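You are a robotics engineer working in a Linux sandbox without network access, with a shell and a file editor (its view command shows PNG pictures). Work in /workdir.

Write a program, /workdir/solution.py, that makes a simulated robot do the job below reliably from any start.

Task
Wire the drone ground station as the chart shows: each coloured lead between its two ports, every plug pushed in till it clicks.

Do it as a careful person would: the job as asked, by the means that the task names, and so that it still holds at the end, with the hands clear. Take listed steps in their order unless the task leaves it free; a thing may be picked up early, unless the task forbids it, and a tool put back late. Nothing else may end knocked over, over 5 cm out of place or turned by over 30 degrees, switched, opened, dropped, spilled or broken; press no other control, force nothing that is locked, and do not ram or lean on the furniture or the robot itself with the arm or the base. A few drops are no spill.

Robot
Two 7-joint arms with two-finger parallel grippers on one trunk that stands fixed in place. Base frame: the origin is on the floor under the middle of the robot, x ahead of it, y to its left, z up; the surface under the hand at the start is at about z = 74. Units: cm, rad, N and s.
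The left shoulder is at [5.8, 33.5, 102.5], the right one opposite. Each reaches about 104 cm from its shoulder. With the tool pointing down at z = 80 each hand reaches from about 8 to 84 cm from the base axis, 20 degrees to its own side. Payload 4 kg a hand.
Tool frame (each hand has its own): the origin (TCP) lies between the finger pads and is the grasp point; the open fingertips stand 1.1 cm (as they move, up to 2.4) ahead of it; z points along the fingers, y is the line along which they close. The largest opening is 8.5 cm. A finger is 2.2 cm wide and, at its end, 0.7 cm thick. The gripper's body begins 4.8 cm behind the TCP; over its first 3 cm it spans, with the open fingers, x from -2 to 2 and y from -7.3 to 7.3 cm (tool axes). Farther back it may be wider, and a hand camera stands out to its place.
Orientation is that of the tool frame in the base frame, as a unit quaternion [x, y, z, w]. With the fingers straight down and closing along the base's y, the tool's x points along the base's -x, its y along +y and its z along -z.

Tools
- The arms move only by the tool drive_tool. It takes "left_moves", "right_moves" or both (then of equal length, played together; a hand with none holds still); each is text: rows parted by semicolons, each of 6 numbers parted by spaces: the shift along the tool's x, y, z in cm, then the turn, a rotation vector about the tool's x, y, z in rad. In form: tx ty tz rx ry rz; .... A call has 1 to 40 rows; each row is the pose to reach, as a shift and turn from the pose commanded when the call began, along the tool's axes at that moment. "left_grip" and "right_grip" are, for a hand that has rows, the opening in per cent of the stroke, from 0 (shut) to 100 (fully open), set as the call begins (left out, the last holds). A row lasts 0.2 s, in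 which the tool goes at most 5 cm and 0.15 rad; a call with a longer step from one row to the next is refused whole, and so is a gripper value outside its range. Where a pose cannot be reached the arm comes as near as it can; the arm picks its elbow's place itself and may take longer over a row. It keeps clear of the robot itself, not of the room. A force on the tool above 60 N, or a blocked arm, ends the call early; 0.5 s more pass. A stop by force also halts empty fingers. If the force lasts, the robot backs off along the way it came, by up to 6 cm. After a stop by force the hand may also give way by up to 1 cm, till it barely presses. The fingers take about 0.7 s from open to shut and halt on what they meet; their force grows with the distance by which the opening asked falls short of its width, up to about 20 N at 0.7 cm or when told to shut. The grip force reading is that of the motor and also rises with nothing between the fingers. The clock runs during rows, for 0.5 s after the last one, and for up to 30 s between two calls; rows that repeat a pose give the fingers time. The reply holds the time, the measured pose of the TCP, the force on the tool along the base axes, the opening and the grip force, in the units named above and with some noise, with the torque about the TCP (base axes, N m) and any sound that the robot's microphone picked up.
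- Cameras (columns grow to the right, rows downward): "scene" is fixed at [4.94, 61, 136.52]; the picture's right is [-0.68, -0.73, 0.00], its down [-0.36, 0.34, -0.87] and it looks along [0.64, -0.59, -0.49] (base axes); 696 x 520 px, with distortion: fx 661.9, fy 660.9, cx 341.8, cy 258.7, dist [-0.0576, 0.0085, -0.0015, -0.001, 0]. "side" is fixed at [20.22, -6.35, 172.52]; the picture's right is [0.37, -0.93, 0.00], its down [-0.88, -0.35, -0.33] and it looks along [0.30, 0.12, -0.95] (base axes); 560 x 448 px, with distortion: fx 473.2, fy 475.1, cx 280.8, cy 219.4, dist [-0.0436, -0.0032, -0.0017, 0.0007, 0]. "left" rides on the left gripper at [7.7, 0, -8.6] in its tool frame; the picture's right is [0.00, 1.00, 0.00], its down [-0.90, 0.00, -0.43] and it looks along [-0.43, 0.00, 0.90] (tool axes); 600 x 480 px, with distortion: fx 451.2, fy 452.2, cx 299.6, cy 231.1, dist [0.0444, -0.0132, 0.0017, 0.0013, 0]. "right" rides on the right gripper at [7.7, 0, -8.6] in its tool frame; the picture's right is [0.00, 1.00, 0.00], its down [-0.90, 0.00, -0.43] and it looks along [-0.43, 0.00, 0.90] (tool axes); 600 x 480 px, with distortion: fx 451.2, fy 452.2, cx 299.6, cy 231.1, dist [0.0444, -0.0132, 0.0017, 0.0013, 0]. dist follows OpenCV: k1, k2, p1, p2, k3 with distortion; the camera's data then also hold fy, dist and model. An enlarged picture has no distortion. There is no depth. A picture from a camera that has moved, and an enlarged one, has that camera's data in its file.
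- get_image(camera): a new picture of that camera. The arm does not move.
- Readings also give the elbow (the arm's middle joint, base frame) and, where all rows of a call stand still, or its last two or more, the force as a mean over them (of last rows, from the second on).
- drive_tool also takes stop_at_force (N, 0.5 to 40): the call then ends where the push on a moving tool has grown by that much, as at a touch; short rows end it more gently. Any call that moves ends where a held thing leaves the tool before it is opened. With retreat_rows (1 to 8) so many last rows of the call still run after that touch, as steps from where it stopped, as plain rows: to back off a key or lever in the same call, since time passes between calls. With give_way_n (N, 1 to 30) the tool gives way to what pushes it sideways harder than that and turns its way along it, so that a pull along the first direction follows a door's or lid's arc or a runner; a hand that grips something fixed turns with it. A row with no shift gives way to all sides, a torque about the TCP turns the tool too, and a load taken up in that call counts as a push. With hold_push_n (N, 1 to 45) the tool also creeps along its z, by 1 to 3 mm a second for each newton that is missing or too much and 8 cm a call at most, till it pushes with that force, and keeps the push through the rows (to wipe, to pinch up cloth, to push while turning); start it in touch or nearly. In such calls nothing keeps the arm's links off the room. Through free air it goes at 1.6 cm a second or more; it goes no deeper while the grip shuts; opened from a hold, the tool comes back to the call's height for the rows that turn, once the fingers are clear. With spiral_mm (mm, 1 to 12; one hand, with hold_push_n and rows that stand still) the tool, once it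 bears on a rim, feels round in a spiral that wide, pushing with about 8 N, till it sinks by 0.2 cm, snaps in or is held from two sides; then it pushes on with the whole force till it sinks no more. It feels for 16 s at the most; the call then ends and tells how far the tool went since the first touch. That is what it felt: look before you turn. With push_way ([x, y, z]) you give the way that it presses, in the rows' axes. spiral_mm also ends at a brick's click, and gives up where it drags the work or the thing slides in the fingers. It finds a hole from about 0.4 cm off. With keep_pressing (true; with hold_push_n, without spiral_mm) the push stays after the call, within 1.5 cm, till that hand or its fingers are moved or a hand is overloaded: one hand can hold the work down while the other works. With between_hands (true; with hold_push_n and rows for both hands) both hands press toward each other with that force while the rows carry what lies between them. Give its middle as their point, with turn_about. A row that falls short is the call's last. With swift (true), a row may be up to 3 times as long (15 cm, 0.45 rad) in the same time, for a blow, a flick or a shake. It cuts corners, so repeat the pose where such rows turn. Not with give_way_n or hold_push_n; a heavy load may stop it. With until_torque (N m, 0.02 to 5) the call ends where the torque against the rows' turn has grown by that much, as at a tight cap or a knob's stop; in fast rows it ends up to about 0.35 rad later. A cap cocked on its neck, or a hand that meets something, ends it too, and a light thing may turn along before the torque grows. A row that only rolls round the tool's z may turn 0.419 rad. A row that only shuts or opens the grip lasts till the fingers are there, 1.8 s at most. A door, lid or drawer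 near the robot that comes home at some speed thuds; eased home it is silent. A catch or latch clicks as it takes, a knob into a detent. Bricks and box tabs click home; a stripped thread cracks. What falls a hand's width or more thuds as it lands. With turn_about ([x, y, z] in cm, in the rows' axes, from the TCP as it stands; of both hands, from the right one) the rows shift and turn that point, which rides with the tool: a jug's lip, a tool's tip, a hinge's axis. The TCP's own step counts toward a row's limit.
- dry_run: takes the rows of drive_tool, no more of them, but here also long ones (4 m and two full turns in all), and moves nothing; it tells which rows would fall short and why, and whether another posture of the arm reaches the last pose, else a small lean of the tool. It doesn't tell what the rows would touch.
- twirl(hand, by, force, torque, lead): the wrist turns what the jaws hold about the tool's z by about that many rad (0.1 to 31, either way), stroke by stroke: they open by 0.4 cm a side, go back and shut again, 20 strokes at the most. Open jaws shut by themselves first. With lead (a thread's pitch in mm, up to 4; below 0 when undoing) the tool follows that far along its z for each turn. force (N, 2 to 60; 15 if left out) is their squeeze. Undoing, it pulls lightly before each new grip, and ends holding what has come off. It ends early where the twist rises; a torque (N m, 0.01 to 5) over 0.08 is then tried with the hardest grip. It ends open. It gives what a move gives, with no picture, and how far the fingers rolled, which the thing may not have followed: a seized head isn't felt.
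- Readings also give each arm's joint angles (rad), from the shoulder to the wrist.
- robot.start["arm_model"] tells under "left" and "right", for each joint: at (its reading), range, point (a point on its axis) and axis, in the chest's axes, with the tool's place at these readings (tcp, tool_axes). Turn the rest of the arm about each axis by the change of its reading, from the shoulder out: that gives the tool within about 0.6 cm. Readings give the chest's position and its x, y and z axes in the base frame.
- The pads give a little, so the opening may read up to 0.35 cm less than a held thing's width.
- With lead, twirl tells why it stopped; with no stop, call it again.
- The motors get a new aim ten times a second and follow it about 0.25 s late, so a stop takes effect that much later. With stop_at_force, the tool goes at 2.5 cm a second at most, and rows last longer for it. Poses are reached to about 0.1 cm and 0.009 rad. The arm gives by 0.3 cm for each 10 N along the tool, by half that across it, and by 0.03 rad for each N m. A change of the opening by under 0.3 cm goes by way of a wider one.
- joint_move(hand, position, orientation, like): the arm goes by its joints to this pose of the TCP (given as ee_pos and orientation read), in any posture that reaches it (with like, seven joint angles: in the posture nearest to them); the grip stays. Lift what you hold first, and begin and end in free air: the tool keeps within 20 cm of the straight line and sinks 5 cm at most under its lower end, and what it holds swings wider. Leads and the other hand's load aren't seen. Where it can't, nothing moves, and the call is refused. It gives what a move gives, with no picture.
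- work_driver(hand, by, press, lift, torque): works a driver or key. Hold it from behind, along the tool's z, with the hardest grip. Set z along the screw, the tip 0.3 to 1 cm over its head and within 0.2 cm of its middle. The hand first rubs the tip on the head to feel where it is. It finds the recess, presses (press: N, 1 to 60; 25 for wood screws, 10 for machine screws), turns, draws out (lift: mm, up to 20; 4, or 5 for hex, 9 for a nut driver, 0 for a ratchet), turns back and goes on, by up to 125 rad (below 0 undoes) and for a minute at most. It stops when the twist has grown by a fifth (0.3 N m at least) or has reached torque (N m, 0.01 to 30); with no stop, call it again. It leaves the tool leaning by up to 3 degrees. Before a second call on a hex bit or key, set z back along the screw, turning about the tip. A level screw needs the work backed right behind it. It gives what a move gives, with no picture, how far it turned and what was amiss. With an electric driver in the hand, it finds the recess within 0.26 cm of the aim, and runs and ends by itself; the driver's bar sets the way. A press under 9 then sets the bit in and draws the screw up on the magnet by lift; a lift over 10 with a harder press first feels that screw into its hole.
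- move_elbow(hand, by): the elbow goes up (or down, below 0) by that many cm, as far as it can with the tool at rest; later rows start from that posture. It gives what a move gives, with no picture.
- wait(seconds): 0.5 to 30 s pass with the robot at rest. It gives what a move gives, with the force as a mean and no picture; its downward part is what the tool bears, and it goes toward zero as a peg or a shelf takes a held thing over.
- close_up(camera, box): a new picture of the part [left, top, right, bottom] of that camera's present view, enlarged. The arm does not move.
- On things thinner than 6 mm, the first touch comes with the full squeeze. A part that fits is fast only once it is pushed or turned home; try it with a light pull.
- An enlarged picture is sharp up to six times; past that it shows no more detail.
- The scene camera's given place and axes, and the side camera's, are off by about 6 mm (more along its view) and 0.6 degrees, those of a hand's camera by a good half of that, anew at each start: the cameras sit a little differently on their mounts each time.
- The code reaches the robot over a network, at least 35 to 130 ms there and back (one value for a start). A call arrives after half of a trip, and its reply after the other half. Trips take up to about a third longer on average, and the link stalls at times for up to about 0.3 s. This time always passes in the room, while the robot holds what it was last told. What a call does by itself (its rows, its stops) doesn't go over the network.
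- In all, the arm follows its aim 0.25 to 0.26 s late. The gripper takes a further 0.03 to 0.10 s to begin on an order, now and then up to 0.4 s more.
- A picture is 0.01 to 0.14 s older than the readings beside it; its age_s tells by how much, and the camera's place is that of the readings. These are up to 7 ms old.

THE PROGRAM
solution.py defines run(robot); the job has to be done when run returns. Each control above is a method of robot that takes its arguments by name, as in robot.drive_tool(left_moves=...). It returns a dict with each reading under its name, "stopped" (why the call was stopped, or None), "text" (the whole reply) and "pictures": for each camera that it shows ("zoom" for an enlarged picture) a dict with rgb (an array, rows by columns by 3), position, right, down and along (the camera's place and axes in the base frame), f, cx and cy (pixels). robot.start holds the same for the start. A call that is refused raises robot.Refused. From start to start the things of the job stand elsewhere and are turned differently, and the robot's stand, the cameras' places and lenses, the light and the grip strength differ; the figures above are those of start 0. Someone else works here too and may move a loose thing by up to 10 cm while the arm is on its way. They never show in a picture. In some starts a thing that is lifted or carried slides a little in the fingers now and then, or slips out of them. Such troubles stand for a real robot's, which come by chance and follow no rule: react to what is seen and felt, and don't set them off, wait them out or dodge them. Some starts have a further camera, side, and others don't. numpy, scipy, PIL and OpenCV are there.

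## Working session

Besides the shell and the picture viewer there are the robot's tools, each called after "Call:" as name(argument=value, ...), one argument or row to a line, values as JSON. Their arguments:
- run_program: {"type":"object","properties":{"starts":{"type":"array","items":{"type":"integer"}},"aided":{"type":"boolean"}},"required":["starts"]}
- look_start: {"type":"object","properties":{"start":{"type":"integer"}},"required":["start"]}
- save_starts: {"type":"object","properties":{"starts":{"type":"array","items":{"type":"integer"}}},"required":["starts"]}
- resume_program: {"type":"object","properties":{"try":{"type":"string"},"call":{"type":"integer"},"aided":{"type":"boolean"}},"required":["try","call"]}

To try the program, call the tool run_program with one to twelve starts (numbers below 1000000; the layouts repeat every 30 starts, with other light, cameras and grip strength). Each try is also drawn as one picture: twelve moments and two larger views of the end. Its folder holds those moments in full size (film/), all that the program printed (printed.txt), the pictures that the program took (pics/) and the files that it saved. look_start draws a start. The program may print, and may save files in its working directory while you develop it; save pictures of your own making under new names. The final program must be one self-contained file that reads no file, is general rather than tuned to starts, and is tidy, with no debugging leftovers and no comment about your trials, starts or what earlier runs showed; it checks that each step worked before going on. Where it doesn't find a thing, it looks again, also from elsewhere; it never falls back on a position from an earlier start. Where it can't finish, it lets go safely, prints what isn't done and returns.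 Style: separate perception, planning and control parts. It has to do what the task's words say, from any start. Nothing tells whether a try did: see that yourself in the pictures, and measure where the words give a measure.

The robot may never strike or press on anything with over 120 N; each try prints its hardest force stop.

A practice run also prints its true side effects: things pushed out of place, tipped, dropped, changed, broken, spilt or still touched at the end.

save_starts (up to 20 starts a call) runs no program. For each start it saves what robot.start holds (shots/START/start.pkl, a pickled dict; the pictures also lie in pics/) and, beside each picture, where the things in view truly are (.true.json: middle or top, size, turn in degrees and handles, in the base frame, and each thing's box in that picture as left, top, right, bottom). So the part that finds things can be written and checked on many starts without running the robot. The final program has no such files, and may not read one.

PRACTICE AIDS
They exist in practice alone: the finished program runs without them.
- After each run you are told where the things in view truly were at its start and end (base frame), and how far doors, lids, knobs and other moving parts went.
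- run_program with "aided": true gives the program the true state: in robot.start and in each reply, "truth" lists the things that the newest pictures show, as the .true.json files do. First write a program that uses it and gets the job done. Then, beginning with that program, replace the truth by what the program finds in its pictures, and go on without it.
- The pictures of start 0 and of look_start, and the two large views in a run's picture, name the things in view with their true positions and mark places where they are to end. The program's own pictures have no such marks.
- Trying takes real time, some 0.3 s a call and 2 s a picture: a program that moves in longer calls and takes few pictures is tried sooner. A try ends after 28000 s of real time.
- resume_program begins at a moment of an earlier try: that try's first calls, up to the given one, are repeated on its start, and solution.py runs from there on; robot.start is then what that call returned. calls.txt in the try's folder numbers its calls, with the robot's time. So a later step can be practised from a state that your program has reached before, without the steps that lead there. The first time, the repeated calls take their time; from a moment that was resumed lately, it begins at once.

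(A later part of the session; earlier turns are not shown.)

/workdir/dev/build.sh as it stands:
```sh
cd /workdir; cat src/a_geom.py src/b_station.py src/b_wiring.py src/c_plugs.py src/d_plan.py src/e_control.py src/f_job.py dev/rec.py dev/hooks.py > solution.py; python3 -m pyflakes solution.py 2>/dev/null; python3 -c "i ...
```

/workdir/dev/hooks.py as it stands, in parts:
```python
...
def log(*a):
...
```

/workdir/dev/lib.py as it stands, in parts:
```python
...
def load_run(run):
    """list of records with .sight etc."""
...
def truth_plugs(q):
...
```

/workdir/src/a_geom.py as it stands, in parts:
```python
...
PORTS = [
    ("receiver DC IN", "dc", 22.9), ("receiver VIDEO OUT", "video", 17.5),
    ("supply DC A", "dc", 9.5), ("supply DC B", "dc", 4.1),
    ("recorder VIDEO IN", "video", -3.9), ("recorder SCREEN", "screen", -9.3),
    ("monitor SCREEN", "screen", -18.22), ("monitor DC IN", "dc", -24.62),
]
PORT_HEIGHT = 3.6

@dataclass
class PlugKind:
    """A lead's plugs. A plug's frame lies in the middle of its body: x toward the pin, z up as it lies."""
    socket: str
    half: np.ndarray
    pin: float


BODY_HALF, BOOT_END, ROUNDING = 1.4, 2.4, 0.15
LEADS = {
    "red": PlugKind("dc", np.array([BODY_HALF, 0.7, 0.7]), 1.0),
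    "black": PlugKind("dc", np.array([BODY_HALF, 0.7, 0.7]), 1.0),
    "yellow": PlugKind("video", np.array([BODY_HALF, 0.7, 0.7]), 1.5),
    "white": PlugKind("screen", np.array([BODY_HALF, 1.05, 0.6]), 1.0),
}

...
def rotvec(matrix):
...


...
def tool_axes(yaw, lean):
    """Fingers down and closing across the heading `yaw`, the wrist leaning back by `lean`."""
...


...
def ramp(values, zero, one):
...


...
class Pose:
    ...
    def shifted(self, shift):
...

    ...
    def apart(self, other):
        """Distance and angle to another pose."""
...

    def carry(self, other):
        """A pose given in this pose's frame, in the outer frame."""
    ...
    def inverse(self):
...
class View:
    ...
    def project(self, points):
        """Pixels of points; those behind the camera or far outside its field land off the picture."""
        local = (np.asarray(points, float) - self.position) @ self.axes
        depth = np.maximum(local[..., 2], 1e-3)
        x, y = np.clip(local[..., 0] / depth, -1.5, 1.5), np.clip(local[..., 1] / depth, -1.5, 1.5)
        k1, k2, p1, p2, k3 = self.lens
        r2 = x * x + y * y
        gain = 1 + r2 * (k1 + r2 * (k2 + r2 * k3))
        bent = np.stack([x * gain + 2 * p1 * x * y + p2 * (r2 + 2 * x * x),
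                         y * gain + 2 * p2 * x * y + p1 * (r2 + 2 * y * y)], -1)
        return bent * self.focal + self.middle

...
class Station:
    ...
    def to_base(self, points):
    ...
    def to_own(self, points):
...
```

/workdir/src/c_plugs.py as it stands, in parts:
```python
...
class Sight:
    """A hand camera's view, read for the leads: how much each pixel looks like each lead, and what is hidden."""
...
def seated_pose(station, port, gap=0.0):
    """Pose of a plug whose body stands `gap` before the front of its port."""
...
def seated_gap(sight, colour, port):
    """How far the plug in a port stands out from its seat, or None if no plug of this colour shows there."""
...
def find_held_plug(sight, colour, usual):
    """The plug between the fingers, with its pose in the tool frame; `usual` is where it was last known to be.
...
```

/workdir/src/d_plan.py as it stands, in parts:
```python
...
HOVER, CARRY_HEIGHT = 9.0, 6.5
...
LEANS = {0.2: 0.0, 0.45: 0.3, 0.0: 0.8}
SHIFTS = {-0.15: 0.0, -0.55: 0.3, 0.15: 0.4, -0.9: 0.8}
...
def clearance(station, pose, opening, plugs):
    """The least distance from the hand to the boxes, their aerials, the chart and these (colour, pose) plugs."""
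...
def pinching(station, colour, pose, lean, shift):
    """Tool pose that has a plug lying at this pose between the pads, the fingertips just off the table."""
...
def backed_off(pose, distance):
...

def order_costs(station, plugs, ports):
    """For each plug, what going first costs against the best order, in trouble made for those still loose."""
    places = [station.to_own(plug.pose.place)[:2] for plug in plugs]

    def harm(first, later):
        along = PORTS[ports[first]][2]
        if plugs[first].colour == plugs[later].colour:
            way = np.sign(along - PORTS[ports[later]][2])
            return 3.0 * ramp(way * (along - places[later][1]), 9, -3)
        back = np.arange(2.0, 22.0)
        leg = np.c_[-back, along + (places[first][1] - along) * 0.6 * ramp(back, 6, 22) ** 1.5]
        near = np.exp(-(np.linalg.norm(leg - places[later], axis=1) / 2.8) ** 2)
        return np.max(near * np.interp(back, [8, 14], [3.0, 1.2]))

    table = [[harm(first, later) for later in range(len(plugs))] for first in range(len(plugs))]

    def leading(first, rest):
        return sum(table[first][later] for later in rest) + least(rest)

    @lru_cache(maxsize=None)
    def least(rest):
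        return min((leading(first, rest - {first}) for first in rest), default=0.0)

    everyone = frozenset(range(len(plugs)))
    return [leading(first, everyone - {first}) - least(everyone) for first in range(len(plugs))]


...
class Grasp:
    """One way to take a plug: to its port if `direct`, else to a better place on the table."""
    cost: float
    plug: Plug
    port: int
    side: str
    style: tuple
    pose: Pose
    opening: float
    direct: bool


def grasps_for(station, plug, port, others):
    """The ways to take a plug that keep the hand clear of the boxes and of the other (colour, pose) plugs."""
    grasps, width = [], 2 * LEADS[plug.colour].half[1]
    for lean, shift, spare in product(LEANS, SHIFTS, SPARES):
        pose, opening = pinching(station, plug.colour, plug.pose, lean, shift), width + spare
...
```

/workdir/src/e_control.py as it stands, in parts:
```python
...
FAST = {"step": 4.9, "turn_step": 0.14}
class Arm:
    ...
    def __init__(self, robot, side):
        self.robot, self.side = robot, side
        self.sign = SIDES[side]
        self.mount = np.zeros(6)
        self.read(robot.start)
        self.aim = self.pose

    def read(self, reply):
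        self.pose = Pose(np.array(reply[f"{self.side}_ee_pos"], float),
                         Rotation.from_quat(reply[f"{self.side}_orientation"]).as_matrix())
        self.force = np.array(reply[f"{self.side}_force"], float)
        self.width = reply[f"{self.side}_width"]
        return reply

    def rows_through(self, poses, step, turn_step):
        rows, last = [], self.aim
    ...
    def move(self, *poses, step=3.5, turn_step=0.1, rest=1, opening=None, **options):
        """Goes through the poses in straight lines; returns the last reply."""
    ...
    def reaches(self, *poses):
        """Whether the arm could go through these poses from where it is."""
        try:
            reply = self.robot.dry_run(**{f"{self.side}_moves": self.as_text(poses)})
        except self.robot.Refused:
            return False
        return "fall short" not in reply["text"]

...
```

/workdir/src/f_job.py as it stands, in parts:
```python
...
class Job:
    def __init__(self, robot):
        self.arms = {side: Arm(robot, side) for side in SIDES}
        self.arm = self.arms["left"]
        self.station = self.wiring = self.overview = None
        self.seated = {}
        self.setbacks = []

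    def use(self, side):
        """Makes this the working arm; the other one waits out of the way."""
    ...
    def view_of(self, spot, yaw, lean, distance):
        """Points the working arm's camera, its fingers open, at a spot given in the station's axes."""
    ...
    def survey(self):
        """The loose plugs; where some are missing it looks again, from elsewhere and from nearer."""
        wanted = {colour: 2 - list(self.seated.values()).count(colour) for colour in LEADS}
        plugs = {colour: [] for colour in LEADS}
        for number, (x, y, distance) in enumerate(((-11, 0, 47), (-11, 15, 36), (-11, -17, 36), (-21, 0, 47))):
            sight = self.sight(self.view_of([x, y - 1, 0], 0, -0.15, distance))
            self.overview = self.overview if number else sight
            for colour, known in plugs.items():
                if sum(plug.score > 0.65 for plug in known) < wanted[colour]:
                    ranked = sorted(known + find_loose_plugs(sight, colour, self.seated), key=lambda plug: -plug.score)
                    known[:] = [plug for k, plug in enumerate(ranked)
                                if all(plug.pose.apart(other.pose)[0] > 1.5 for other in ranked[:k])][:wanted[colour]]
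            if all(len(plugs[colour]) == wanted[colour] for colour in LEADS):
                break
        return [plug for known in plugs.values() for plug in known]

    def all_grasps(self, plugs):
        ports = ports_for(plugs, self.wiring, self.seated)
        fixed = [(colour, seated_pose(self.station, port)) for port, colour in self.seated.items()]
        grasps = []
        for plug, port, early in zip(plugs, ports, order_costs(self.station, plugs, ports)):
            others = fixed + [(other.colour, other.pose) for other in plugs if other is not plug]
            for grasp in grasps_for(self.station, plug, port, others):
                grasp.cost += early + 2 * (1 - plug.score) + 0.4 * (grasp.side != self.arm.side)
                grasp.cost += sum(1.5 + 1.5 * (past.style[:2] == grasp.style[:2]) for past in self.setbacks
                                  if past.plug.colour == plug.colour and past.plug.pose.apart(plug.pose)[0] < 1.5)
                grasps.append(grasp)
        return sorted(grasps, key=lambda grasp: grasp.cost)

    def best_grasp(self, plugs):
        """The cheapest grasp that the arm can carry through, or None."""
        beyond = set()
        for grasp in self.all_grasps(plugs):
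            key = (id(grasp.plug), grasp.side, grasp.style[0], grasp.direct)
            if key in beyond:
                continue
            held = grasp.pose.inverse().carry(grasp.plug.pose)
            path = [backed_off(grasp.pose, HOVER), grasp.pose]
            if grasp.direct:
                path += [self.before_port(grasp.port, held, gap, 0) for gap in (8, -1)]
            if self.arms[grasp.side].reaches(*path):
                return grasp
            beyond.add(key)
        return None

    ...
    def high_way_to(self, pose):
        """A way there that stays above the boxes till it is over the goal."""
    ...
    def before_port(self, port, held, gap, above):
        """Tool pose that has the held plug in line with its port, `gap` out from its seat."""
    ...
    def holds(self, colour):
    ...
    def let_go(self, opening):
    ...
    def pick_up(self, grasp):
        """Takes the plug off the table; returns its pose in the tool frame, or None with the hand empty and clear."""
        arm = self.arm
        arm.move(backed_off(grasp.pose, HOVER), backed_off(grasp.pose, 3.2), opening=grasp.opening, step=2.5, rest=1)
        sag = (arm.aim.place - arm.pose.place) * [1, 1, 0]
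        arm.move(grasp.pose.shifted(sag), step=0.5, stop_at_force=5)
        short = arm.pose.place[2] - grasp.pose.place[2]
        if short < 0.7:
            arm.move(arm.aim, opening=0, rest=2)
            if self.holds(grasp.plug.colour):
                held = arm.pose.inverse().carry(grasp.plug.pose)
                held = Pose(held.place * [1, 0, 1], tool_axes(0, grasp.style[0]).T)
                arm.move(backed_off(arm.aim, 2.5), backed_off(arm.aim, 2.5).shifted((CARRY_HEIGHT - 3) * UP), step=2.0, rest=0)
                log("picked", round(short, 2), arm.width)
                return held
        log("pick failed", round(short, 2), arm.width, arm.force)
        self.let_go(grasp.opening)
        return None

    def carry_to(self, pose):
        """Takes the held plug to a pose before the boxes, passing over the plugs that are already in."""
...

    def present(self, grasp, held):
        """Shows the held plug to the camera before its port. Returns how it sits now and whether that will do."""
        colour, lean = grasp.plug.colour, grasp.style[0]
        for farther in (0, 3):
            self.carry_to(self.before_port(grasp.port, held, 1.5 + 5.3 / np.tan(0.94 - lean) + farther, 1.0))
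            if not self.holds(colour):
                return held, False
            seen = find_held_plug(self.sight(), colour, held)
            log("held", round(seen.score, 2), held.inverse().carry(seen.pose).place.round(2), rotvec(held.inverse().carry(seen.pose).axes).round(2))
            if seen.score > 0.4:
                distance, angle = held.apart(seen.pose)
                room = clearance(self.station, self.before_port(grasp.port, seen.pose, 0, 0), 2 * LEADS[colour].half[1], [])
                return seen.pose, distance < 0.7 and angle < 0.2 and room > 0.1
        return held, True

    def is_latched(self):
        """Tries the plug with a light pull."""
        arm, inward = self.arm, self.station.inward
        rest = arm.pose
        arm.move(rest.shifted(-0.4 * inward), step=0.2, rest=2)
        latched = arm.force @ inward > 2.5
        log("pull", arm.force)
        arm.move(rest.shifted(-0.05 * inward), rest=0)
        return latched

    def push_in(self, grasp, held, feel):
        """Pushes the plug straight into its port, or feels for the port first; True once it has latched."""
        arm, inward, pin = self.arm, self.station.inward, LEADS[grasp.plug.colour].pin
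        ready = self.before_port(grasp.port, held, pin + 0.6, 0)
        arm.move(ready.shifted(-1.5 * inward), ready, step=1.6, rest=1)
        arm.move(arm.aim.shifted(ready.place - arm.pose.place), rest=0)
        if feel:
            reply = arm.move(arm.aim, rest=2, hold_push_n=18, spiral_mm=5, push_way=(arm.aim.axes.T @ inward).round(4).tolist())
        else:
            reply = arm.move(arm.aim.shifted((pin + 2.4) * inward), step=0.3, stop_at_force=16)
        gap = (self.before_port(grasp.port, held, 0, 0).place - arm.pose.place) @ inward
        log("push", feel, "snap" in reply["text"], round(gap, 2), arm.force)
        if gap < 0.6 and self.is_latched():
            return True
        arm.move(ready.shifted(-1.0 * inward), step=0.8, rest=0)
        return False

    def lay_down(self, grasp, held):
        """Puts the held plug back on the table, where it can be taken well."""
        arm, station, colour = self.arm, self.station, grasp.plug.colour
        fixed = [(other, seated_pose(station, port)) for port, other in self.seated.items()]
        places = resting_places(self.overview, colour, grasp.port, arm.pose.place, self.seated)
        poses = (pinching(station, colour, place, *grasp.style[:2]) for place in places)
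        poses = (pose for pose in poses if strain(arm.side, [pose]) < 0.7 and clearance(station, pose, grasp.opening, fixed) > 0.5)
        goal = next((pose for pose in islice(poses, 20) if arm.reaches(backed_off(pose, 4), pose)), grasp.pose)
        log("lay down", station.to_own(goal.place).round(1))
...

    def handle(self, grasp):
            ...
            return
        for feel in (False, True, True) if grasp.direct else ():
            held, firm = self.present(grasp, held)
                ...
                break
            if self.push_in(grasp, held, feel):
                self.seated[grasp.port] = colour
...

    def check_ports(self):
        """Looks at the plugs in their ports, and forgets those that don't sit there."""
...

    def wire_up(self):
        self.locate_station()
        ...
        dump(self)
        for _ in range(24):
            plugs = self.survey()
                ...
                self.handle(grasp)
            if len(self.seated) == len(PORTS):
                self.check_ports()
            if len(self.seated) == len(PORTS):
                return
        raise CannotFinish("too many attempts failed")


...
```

```bash
cd /workdir && sed -n 45,80p runs/010_start0/trace.txt | cut -c1-330; ls runs/010_start0 runs/010_start0/film; cat runs/010_start0/printed.txt
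```

```text
45 dry_run r ['every row is in reach']
46 [82] 68.1 drive r {'right_grip': 30.59} [42.2, -17.02, 84.71] F [-0.3, -0.2, 0.1] w 2.56 j [0.1, 0.5, -0.8, 2.3, 1.4, 0.8, 0.9] []
47 get_image r []
48 dry_run r ['every row is in reach']
49 [87] 71.4 drive r {'right_grip': 30.59} [44.79, -17.56, 79.28] F [0.2, 0.9, 0.5] w 2.56 j [0.2, 0.7, -0.7, 2.3, 1.7, 0.8, 0.7] []
50 [88] 73.6 drive r {'stop_at_force': 5} [46.0, -18.11, 76.63] F [-0.9, -0.6, 3.4] w 2.62 j [0.2, 0.8, -0.6, 2.3, 1.8, 0.8, 0.6] []
51 [90] 75.0 drive r {'right_grip': 0.0} [45.99, -18.13, 76.67] F [-0.5, -0.4, 3.9] w 1.4 j [0.2, 0.8, -0.6, 2.3, 1.8, 0.8, 0.6] []
52 [91] 76.4 drive r {} [45.07, -17.74, 82.27] F [0.3, 0.4, -0.9] w 1.4 j [0.1, 0.6, -0.7, 2.2, 1.5, 0.7, 0.8] []
53 [95] 78.2 drive r {} [49.81, -21.38, 80.35] F [-0.2, -0.7, -0.7] w 1.4 j [-0.1, 0.7, -0.7, 2.2, 1.8, 0.6, 1.0] []
54 get_image r []
55 [99] 80.0 drive r {} [46.89, -21.37, 80.3] F [-0.1, -0.2, 0.1] w 1.4 j [-0.1, 0.7, -0.7, 2.3, 1.9, 0.6, 0.9] []
56 get_image r []
57 [106] 82.8 drive r {} [59.64, -21.51, 79.39] F [-0.5, -0.8, -0.5] w 1.4 j [-0.1, 0.8, -0.5, 2.0, 1.7, 0.5, 1.3] []
58 [107] 83.6 drive r {} [59.72, -21.6, 79.6] F [0.3, 0.2, -0.2] w 1.4 j [-0.1, 0.8, -0.5, 2.0, 1.7, 0.5, 1.3] []
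59 [112] 86.3 drive r {'stop_at_force': 16} [61.15, -21.52, 79.54] F [-1.9, 0.1, 0.2] w 1.4 j [-0.1, 0.8, -0.5, 1.9, 1.6, 0.5, 1.5] ['heard: snap', "stopped in row 10 (right hand): the force on the tool changed by as much as was asked; the commanded pose now lies on the row's line, as far along as the tool got"]
60 [114] 87.8 drive r {} [61.11, -21.53, 79.49] F [6.0, 1.4, -1.6] w 1.4 j [-0.1, 0.8, -0.5, 1.9, 1.6, 0.5, 1.4] []
61 [115] 88.6 drive r {} [61.11, -21.52, 79.5] F [0.4, -0.4, 0.4] w 1.4 j [-0.1, 0.8, -0.5, 1.9, 1.6, 0.5, 1.4] []
62 [116] 89.8 drive r {'right_grip': 30.59} [61.11, -21.52, 79.5] F [-0.5, 0.8, -0.2] w 2.61 j [-0.1, 0.8, -0.5, 1.9, 1.6, 0.5, 1.4] []
63 [117] 91.6 drive r {} [57.24, -21.55, 92.76] F [0.1, -0.5, -0.4] w 2.61 j [-0.3, 0.5, -0.8, 1.9, 1.1, 0.6, 1.9] []
64 [119] 94.1 drive r {'right_grip': 100.0} [45.35, 2.18, 109.14] F [-0.6, 0.7, -0.3] w 8.54 j [0.4, 0.8, -0.9, 0.8, 0.5, 1.9, 2.1] []
65 get_image r []
66 dry_run l ['left hand would fall short: row 1, 2, 3 (row 1: the arm would meet the other arm; short by 3.7 cm and 0.035 rad; another posture of the arm reaches the last pose)']
67 dry_run l ['every row is in reach']
68 [127] 99.7 drive r {} [35.98, -47.98, 107.92] F [0.0, 0.8, 0.2] w 8.54 j [-1.6, 0.5, -1.7, 1.7, 0.5, 1.5, 3.0] []
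69 [130] 104.2 drive l {'left_grip': 30.59} [43.53, 9.15, 84.9] F [-0.3, 0.2, -0.5] w 2.56 j [0.3, 0.7, -0.8, 2.0, 1.2, 1.0, 0.9] []
70 get_image l []
71 dry_run l ['every row is in reach']
72 [135] 107.4 drive l {'left_grip': 30.59} [47.09, 10.48, 79.64] F [-0.3, 0.6, 0.2] w 2.56 j [0.1, 0.8, -0.8, 1.9, 1.1, 0.9, 1.3] []
73 [136] 109.6 drive l {'stop_at_force': 5} [47.68, 10.69, 76.56] F [0.7, 0.4, 1.6] w 2.56 j [0.1, 0.9, -0.8, 1.9, 1.2, 0.8, 1.2] []
74 [138] 111.2 drive l {'left_grip': 0.0} [47.66, 10.68, 76.6] F [-0.4, -0.2, 1.8] w 1.41 j [0.1, 0.9, -0.8, 1.9, 1.2, 0.8, 1.2] []
75 [142] 112.7 drive l {} [47.21, 10.48, 82.49] F [0.4, 0.6, -0.7] w 1.41 j [0.1, 0.8, -0.9, 1.8, 1.0, 0.9, 1.3] []
76 [148] 115.3 drive l {} [54.85, 25.97, 80.28] F [0.0, -0.1, -0.6] w 1.41 j [-0.4, 0.9, -0.9, 1.9, 1.1, 0.8, 2.0] []
77 get_image l []
78 [152] 117.2 drive l {} [60.53, 26.05, 79.3] F [0.8, 0.2, -0.5] w 1.41 j [-0.4, 1.0, -0.9, 1.7, 1.2, 0.8, 2.1] []
79 [154] 118.0 drive l {} [60.59, 25.85, 79.5] F [-1.0, -0.7, -0.5] w 1.41 j [-0.4, 1.0, -0.9, 1.7, 1.2, 0.8, 2.1] []
80 [160] 120.7 drive l {'stop_at_force': 16} [61.98, 25.98, 79.44] F [-2.4, 1.1, -1.3] w 1.41 j [-0.4, 1.0, -0.9, 1.6, 1.1, 0.9, 2.1] ['heard: snap', "stopped in row 10 (left hand): the force on the tool changed by as much as was asked; the commanded pose now lies on the row's line, as far along as the tool got"]
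runs/010_start0:
calib.pkl
calls.txt
film
film.png
log.pkl
log.txt
pics
printed.txt
solution.py
trace.txt

runs/010_start0/film:
00_0s.png
01_23s.png
02_42s.png
03_68s.png
04_86s.png
05_111s.png
06_131s.png
07_165s.png
08_196s.png
09_245s.png
10_288s.png
11_339s.png
yellow plug clicked into recorder VIDEO IN
black plug clicked into monitor DC IN
red plug clicked into receiver DC IN
red plug clicked into supply DC A
white plug clicked into monitor SCREEN
black plug clicked into supply DC B
yellow plug clicked into receiver VIDEO OUT
white plug clicked into recorder SCREEN
All eight plugs are in.
```

```bash
cd /workdir && python3 - <<'EOF'
import re
def sub(path, old, new):
    s=open(path).read(); assert s.count(old)==1,(path,old,s.count(old)); open(path,'w').write(s.replace(old,new))
sub('src/a_geom.py','''    pin: float
''','''    pin: float
    length: float
''')
sub('src/a_geom.py','''    "red": PlugKind("dc", np.array([BODY_HALF, 0.7, 0.7]), 1.0),
    "black": PlugKind("dc", np.array([BODY_HALF, 0.7, 0.7]), 1.0),
    "yellow": PlugKind("video", np.array([BODY_HALF, 0.7, 0.7]), 1.5),
    "white": PlugKind("screen", np.array([BODY_HALF, 1.05, 0.6]), 1.0),
''','''    "red": PlugKind("dc", np.array([BODY_HALF, 0.7, 0.7]), 1.0, 48.0),
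    "black": PlugKind("dc", np.array([BODY_HALF, 0.7, 0.7]), 1.0, 72.0),
    "yellow": PlugKind("video", np.array([BODY_HALF, 0.7, 0.7]), 1.5, 62.0),
    "white": PlugKind("screen", np.array([BODY_HALF, 1.05, 0.6]), 1.0, 27.0),
''')
sub('src/a_geom.py','''@ self.axes


    def box_solids''','''@ self.axes

    def box_solids''')
s=open('src/d_plan.py').read()
a=s.index('def order_costs'); b=s.index('@dataclass\nclass Grasp')
s=s[:a]+'''def order_costs(station, wiring, plugs, ports):
    """For each plug, what going first costs against the best order, in trouble made for those still loose."""
    places = [station.to_own(plug.pose.place)[:2] for plug in plugs]
    goals = [PORTS[port][2] for port in ports]
    spans = {colour: sorted(port[2] for port, wired in zip(PORTS, wiring) if wired == colour) for colour in LEADS}

    def covering(first, later):
        """The first one's cable comes to lie on the later plug, or the later one must then be hooked round it."""
        here, there = places[later][1], goals[first]
        if plugs[first].colour == plugs[later].colour:
            return 3.0 * ramp(np.sign(there - goals[later]) * (there - here), 9, -3)
        back = np.arange(2.0, 22.0)
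        leg = np.c_[-back, there + (places[first][1] - there) * 0.6 * ramp(back, 6, 22) ** 1.5]
        near = np.exp(-(np.linalg.norm(leg - places[later], axis=1) / 2.8) ** 2)
        hooked = (here - places[first][1]) * (here - there) < 0 and (there - here) * (there - goals[later]) < 0
        return np.max(near * np.interp(back, [8, 14], [3.0, 1.2])) + 1.0 * hooked

    def fencing(first, later):
        """The first one closes its lead's loop round a plug that has to leave that loop."""
        colour, (x, y) = plugs[first].colour, places[later]
        right, left = spans[colour]
        depth = 3 + (LEADS[colour].length - (left - right)) / 2
        inside = ramp(min(y - right, left - y), -3, 0) * ramp(x + depth, -4, 0)
        return inside * (not right < goals[later] < left) * (4.0 if left - right < 15 else 1.0)

    everyone = frozenset(range(len(plugs)))
    harms = {pair: (covering(*pair), fencing(*pair)) for pair in product(everyone, repeat=2)}

    def leading(first, rest):
        closes = all(plugs[later].colour != plugs[first].colour for later in rest)
        return sum(harms[first, later][0] + closes * harms[first, later][1] for later in rest) + least(rest)

    @lru_cache(maxsize=None)
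    def least(rest):
        return min((leading(first, rest - {first}) for first in rest), default=0.0)

    return [leading(first, everyone - {first}) - least(everyone) for first in range(len(plugs))]


'''+s[b:]
open('src/d_plan.py','w').write(s)

sub('src/e_control.py','''        self.mount = np.zeros(6)
''','''        self.mount = np.zeros(6)
        self.heard_pop = False
''')
sub('src/e_control.py','''        self.width = reply[f"{self.side}_width"]
''','''        self.width = reply[f"{self.side}_width"]
        self.sounds = " ".join(line for line in reply.get("text", "").splitlines() if line.startswith("heard"))
        self.heard_pop |= "pop" in self.sounds
''')
sub('src/e_control.py','''        """Whether the arm could go through these poses from where it is."""''','''        """Whether the arm could go through these poses from where it is, once the other arm has made way."""''')
sub('src/e_control.py','''        return "fall short" not in reply["text"]''','''        return "fall short" not in reply["text"] or "meet the other arm" in reply["text"]''')

sub('src/f_job.py','''        self.setbacks = []
''','''        self.setbacks = []
        self.attempts = [0] * len(PORTS)
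''')
sub('src/f_job.py','''            if all(len(plugs[colour]) == wanted[colour] for colour in LEADS):
                break''','''            if all(sum(plug.score > 0.65 for plug in plugs[colour]) == wanted[colour] for colour in LEADS):
                break''')
sub('src/f_job.py','order_costs(self.station, plugs, ports)','order_costs(self.station, self.wiring, plugs, ports)')
sub('src/f_job.py','early + 2 * (1 - plug.score) +','early + 3 * ramp(plug.score, 0.8, 0.45) +')
s=open('src/f_job.py').read()
a=s.index('    def present('); b=s.index('    def lay_down(')
s=s[:a]+'''    def present(self, grasp, held):
        """Shows the held plug to the camera before its port. Returns how it sits now and whether that will do."""
        colour, lean = grasp.plug.colour, grasp.style[0]
        gap = 1.5 + 5.3 / np.tan(0.83 - lean) if colour in ("black", "red") else 7.5
        for farther in (0, 3):
            self.carry_to(self.before_port(grasp.port, held, gap + farther, 1.0))
            if not self.holds(colour):
                return held, False
            seen = find_held_plug(self.sight(), colour, held)
            log("held", round(seen.score, 2), held.inverse().carry(seen.pose).place.round(2), rotvec(held.inverse().carry(seen.pose).axes).round(2), self.arm.force)
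            if seen.score > 0.4:
                distance, angle = grasp.holding.apart(seen.pose)
                seating = self.before_port(grasp.port, seen.pose, 0, 0)
                room = clearance(self.station, seating, 2 * LEADS[colour].half[1], [])
                snug = distance < 0.8 and angle < 0.35 or self.attempts[grasp.port] > 2
                return seen.pose, snug and room > 0.05 and self.arm.reaches(seating)
        return held, True

    def push_home(self, force):
        """Feels for the port with the held plug and pushes it in; True if it clicks."""
        arm = self.arm
        way = (arm.aim.axes.T @ self.station.inward).round(4).tolist()
        arm.move(arm.aim, rest=2, hold_push_n=force, spiral_mm=5, push_way=way)
        return "snap" in arm.sounds and "pop" not in arm.sounds

    def plug_in(self, grasp, held, force):
        """Lines the held plug up and pushes it into its port; draws it back if it doesn't click."""
        arm, inward = self.arm, self.station.inward
        ready = self.before_port(grasp.port, held, LEADS[grasp.plug.colour].pin + 0.6, 0)
        arm.move(ready.shifted(-1.5 * inward), ready, step=1.6, rest=1)
        arm.move(arm.aim.shifted(ready.place - arm.pose.place), rest=0)
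        if not self.holds(grasp.plug.colour):
            return False
        clicked = self.push_home(force)
        log("push", force, clicked, round((self.before_port(grasp.port, held, 0, 0).place - arm.pose.place) @ inward, 2), arm.force)
        if not clicked:
            arm.move(ready.shifted(-1.0 * inward), step=0.8, rest=0)
        return clicked

'''+s[b:]
s=s.replace('''        for feel in (False, True, True) if grasp.direct else ():''','''        self.attempts[grasp.port] += 1
        for force in (22, 26, 30) if grasp.direct else ():''').replace('if self.push_in(grasp, held, feel):','if self.plug_in(grasp, held, force):')
s=s.replace('''                held = arm.pose.inverse().carry(grasp.plug.pose)
                held = Pose(held.place * [1, 0, 1], tool_axes(0, grasp.style[0]).T)
''','''                held = Pose(arm.pose.inverse().carry(grasp.plug.pose).place * [1, 0, 1], grasp.holding.axes)
''')
s=s.replace('''            held = grasp.pose.inverse().carry(grasp.plug.pose)
            path =''','''            path =''').replace('self.before_port(grasp.port, held, gap, 0) for gap in (8, -1)','self.before_port(grasp.port, grasp.holding, gap, 0) for gap in (8, -1)')
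a=s.index('    def check_ports('); b=s.index('    def wire_up(')
s=s[:a]+'''    def push_again(self, port, gap):
        """Takes a plug that has come loose in its port and pushes it home again."""
        colour = self.seated[port]
        self.use("left" if self.station.ports[port][1] > 0 else "right")
        arm, station = self.arm, self.station
        lying = Pose(station.to_base([-10, 0, LEADS[colour].half[2]]), station.axes)
        pose = seated_pose(station, port, gap).carry(lying.inverse().carry(pinching(station, colour, lying, 0.2, -0.15)))
        opening = 2 * LEADS[colour].half[1] + 1.2
        arm.move(*self.high_way_to(backed_off(pose, HOVER)), opening=opening, **FAST)
        arm.move(pose, step=0.5, stop_at_force=5)
        arm.move(arm.aim, opening=0, rest=2)
        log("push again", port, gap, arm.width, self.holds(colour) and self.push_home(24))
        self.let_go(opening)

    def gaps_at_ports(self):
        """How far each plug that was put in stands out from its seat; those that don't show there are left out."""
        gaps = {}
        for along, distance in ((11, 33), (-12, 33), (16, 26), (0, 26), (-18, 26)):
            doubtful = [port for port in self.seated if gaps.get(port, np.inf) > 0.4]
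            if any(abs(PORTS[port][2] - along) < 14 for port in doubtful):
                sight = self.sight(self.view_of([-3, along, PORT_HEIGHT], 0, -0.2, distance))
                found = {port: seated_gap(sight, self.seated[port], port) for port in doubtful}
                gaps.update({port: gap for port, gap in found.items() if gap is not None})
        log("check", DBG); DBG.clear()
        return gaps

    def check_ports(self):
        """Looks at the plugs in their ports; pushes in those that stand out and forgets those that are gone."""
        for arm in self.arms.values():
            arm.heard_pop = False
        gaps = self.gaps_at_ports()
        self.seated = {port: self.seated[port] for port in gaps}
        for port, gap in gaps.items():
            if gap > 0.5:
                self.push_again(port, gap)

'''+s[b:]
s=s.replace('''            if len(self.seated) == len(PORTS):
                self.check_ports()
            if len(self.seated) == len(PORTS):
                return''','''            if len(self.seated) == len(PORTS) or any(arm.heard_pop for arm in self.arms.values()):
                self.check_ports()
            if len(self.seated) == len(PORTS):
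                return''').replace('range(24)','range(18)')
open('src/f_job.py','w').write(s)
sub('src/d_plan.py','''    direct: bool
''','''    direct: bool

    @property
    def holding(self):
        """The plug's pose in the tool frame when the grasp goes as planned."""
        return self.pose.inverse().carry(self.plug.pose)
''')
EOF
sh dev/build.sh
cat > dev/hreg.py <<'EOF'
# regression of held-plug estimate on logged pictures
exec(open('dev/lib.py').read())
DBG=[]
from multiprocessing import Pool
def one(run):
    st,L=load_run(run); out=[]
    for n,q in L.items():
        if 'truth' not in q or 'view' not in q or 'present' not in q['by']: continue
        T=truth_plugs(q); s=Sight(q['view'],st,q['w'])
        if not T: continue
        c,tp=min(T,key=lambda x:np.linalg.norm(x[1].place-s.tool.place))
        u=s.tool.inverse().carry(tp)
        if np.linalg.norm(u.place)>4: continue
        lean=min(LEANS,key=lambda l:abs(l-np.arcsin(s.tool.axes[2,0]*-1)))
        lying=Pose(st.to_base([-10,0,LEADS[c].half[2]]),st.axes)
        us=[pinching(st,c,lying,lean,sh).inverse().carry(lying) for sh in SHIFTS]
        usual=min(us,key=lambda p:np.linalg.norm(p.place-u.place)) if os.environ.get('NEAR') else us[0]
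        f=find_held_plug(s,c,usual)
        tip=lambda p:p.place+(BODY_HALF+LEADS[c].pin)*p.axes[:,0]
        e=(tip(u)-tip(f.pose))@usual.axes; pitch=lambda p:np.arctan2(-(usual.axes.T@p.axes)[2,0],(usual.axes.T@p.axes)[0,0])
        out.append((run,n,c,lean,f.score,e,pitch(u),pitch(f.pose),(u.place-usual.place)@usual.axes))
    return out
if __name__=='__main__':
    runs=[os.path.basename(r) for a in sys.argv[1:] for r in sorted(glob.glob(f'runs/{a}*'))]
    R=sum(Pool(2).map(one,runs),[])
    for run,n,c,lean,s,e,pt,pf,d in R:
        if s<0.4 or abs(e[2])>0.25 or abs(pt-pf)>0.13: print(f'{run}:{n} {c} lean{lean} s{s:.2f} tiperr {e.round(2)} pitch true {pt:.2f} est {pf:.2f} true shift {d.round(2)}')
    for c in LEADS:
        E=np.array([[*r[5],r[7]-r[6],r[4]] for r in R if r[2]==c and r[4]>0.4])
        if len(E): print(c,len(E),'median',np.median(E,0).round(2),'p90',np.percentile(np.abs(E[:,:4]),90,axis=0).round(2))
EOF
python3 dev/hreg.py 010
```

```text
010_start0:54 black lean0.45 s0.20 tiperr [0.15 0.01 0.1 ] pitch true 0.01 est 0.06 true shift [ 0.16 -0.01  0.07]
010_start10:53 black lean0.45 s0.28 tiperr [ 0.04 -0.    0.09] pitch true 0.01 est 0.05 true shift [ 0.03 -0.01  0.09]
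010_start10:293 white lean0.0 s0.78 tiperr [ 0.35 -0.04 -0.42] pitch true -0.01 est 0.06 true shift [0.43 0.01 0.04]
010_start10:338 black lean0.45 s0.16 tiperr [ 0.85 -0.02 -0.23] pitch true -0.00 est 0.11 true shift [ 0.88 -0.04 -0.14]
010_start10:340 black lean0.45 s0.71 tiperr [ 0.99 -0.03 -0.29] pitch true -0.01 est 0.07 true shift [ 0.94 -0.02 -0.11]
010_start3:99 yellow lean0.0 s0.52 tiperr [ 0.73 -0.06 -0.24] pitch true 0.00 est 0.19 true shift [ 0.7  -0.05  0.03]
010_start3:188 white lean0.45 s0.74 tiperr [-0.78 -0.08  0.17] pitch true -0.00 est -0.14 true shift [-0.86 -0.05  0.05]
010_start3:205 white lean0.45 s0.72 tiperr [-0.83  0.01  0.28] pitch true -0.00 est -0.10 true shift [-0.96 -0.04  0.04]
010_start3:222 white lean0.45 s0.73 tiperr [-0.72  0.03  0.28] pitch true -0.00 est -0.08 true shift [-0.8  -0.02  0.05]
010_start3:256 white lean0.45 s0.71 tiperr [-0.77 -0.01  0.28] pitch true -0.00 est -0.09 true shift [-0.88 -0.03  0.05]
010_start3:273 white lean0.45 s0.74 tiperr [-0.67  0.04  0.26] pitch true -0.00 est -0.08 true shift [-0.75  0.01  0.09]
010_start3:290 white lean0.45 s0.73 tiperr [-0.79 -0.    0.25] pitch true -0.00 est -0.10 true shift [-0.87 -0.03  0.08]
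red 8 median [-0.02  0.01  0.08  0.01  0.73] p90 [0.35 0.04 0.18 0.06]
black 6 median [ 0.11 -0.02 -0.02  0.04  0.73] p90 [0.62 0.04 0.2  0.07]
yellow 8 median [-0.01 -0.02  0.03  0.01  0.77] p90 [0.35 0.06 0.19 0.12]
white 32 median [-0.36 -0.01  0.06 -0.05  0.73] p90 [0.78 0.07 0.27 0.11]
```

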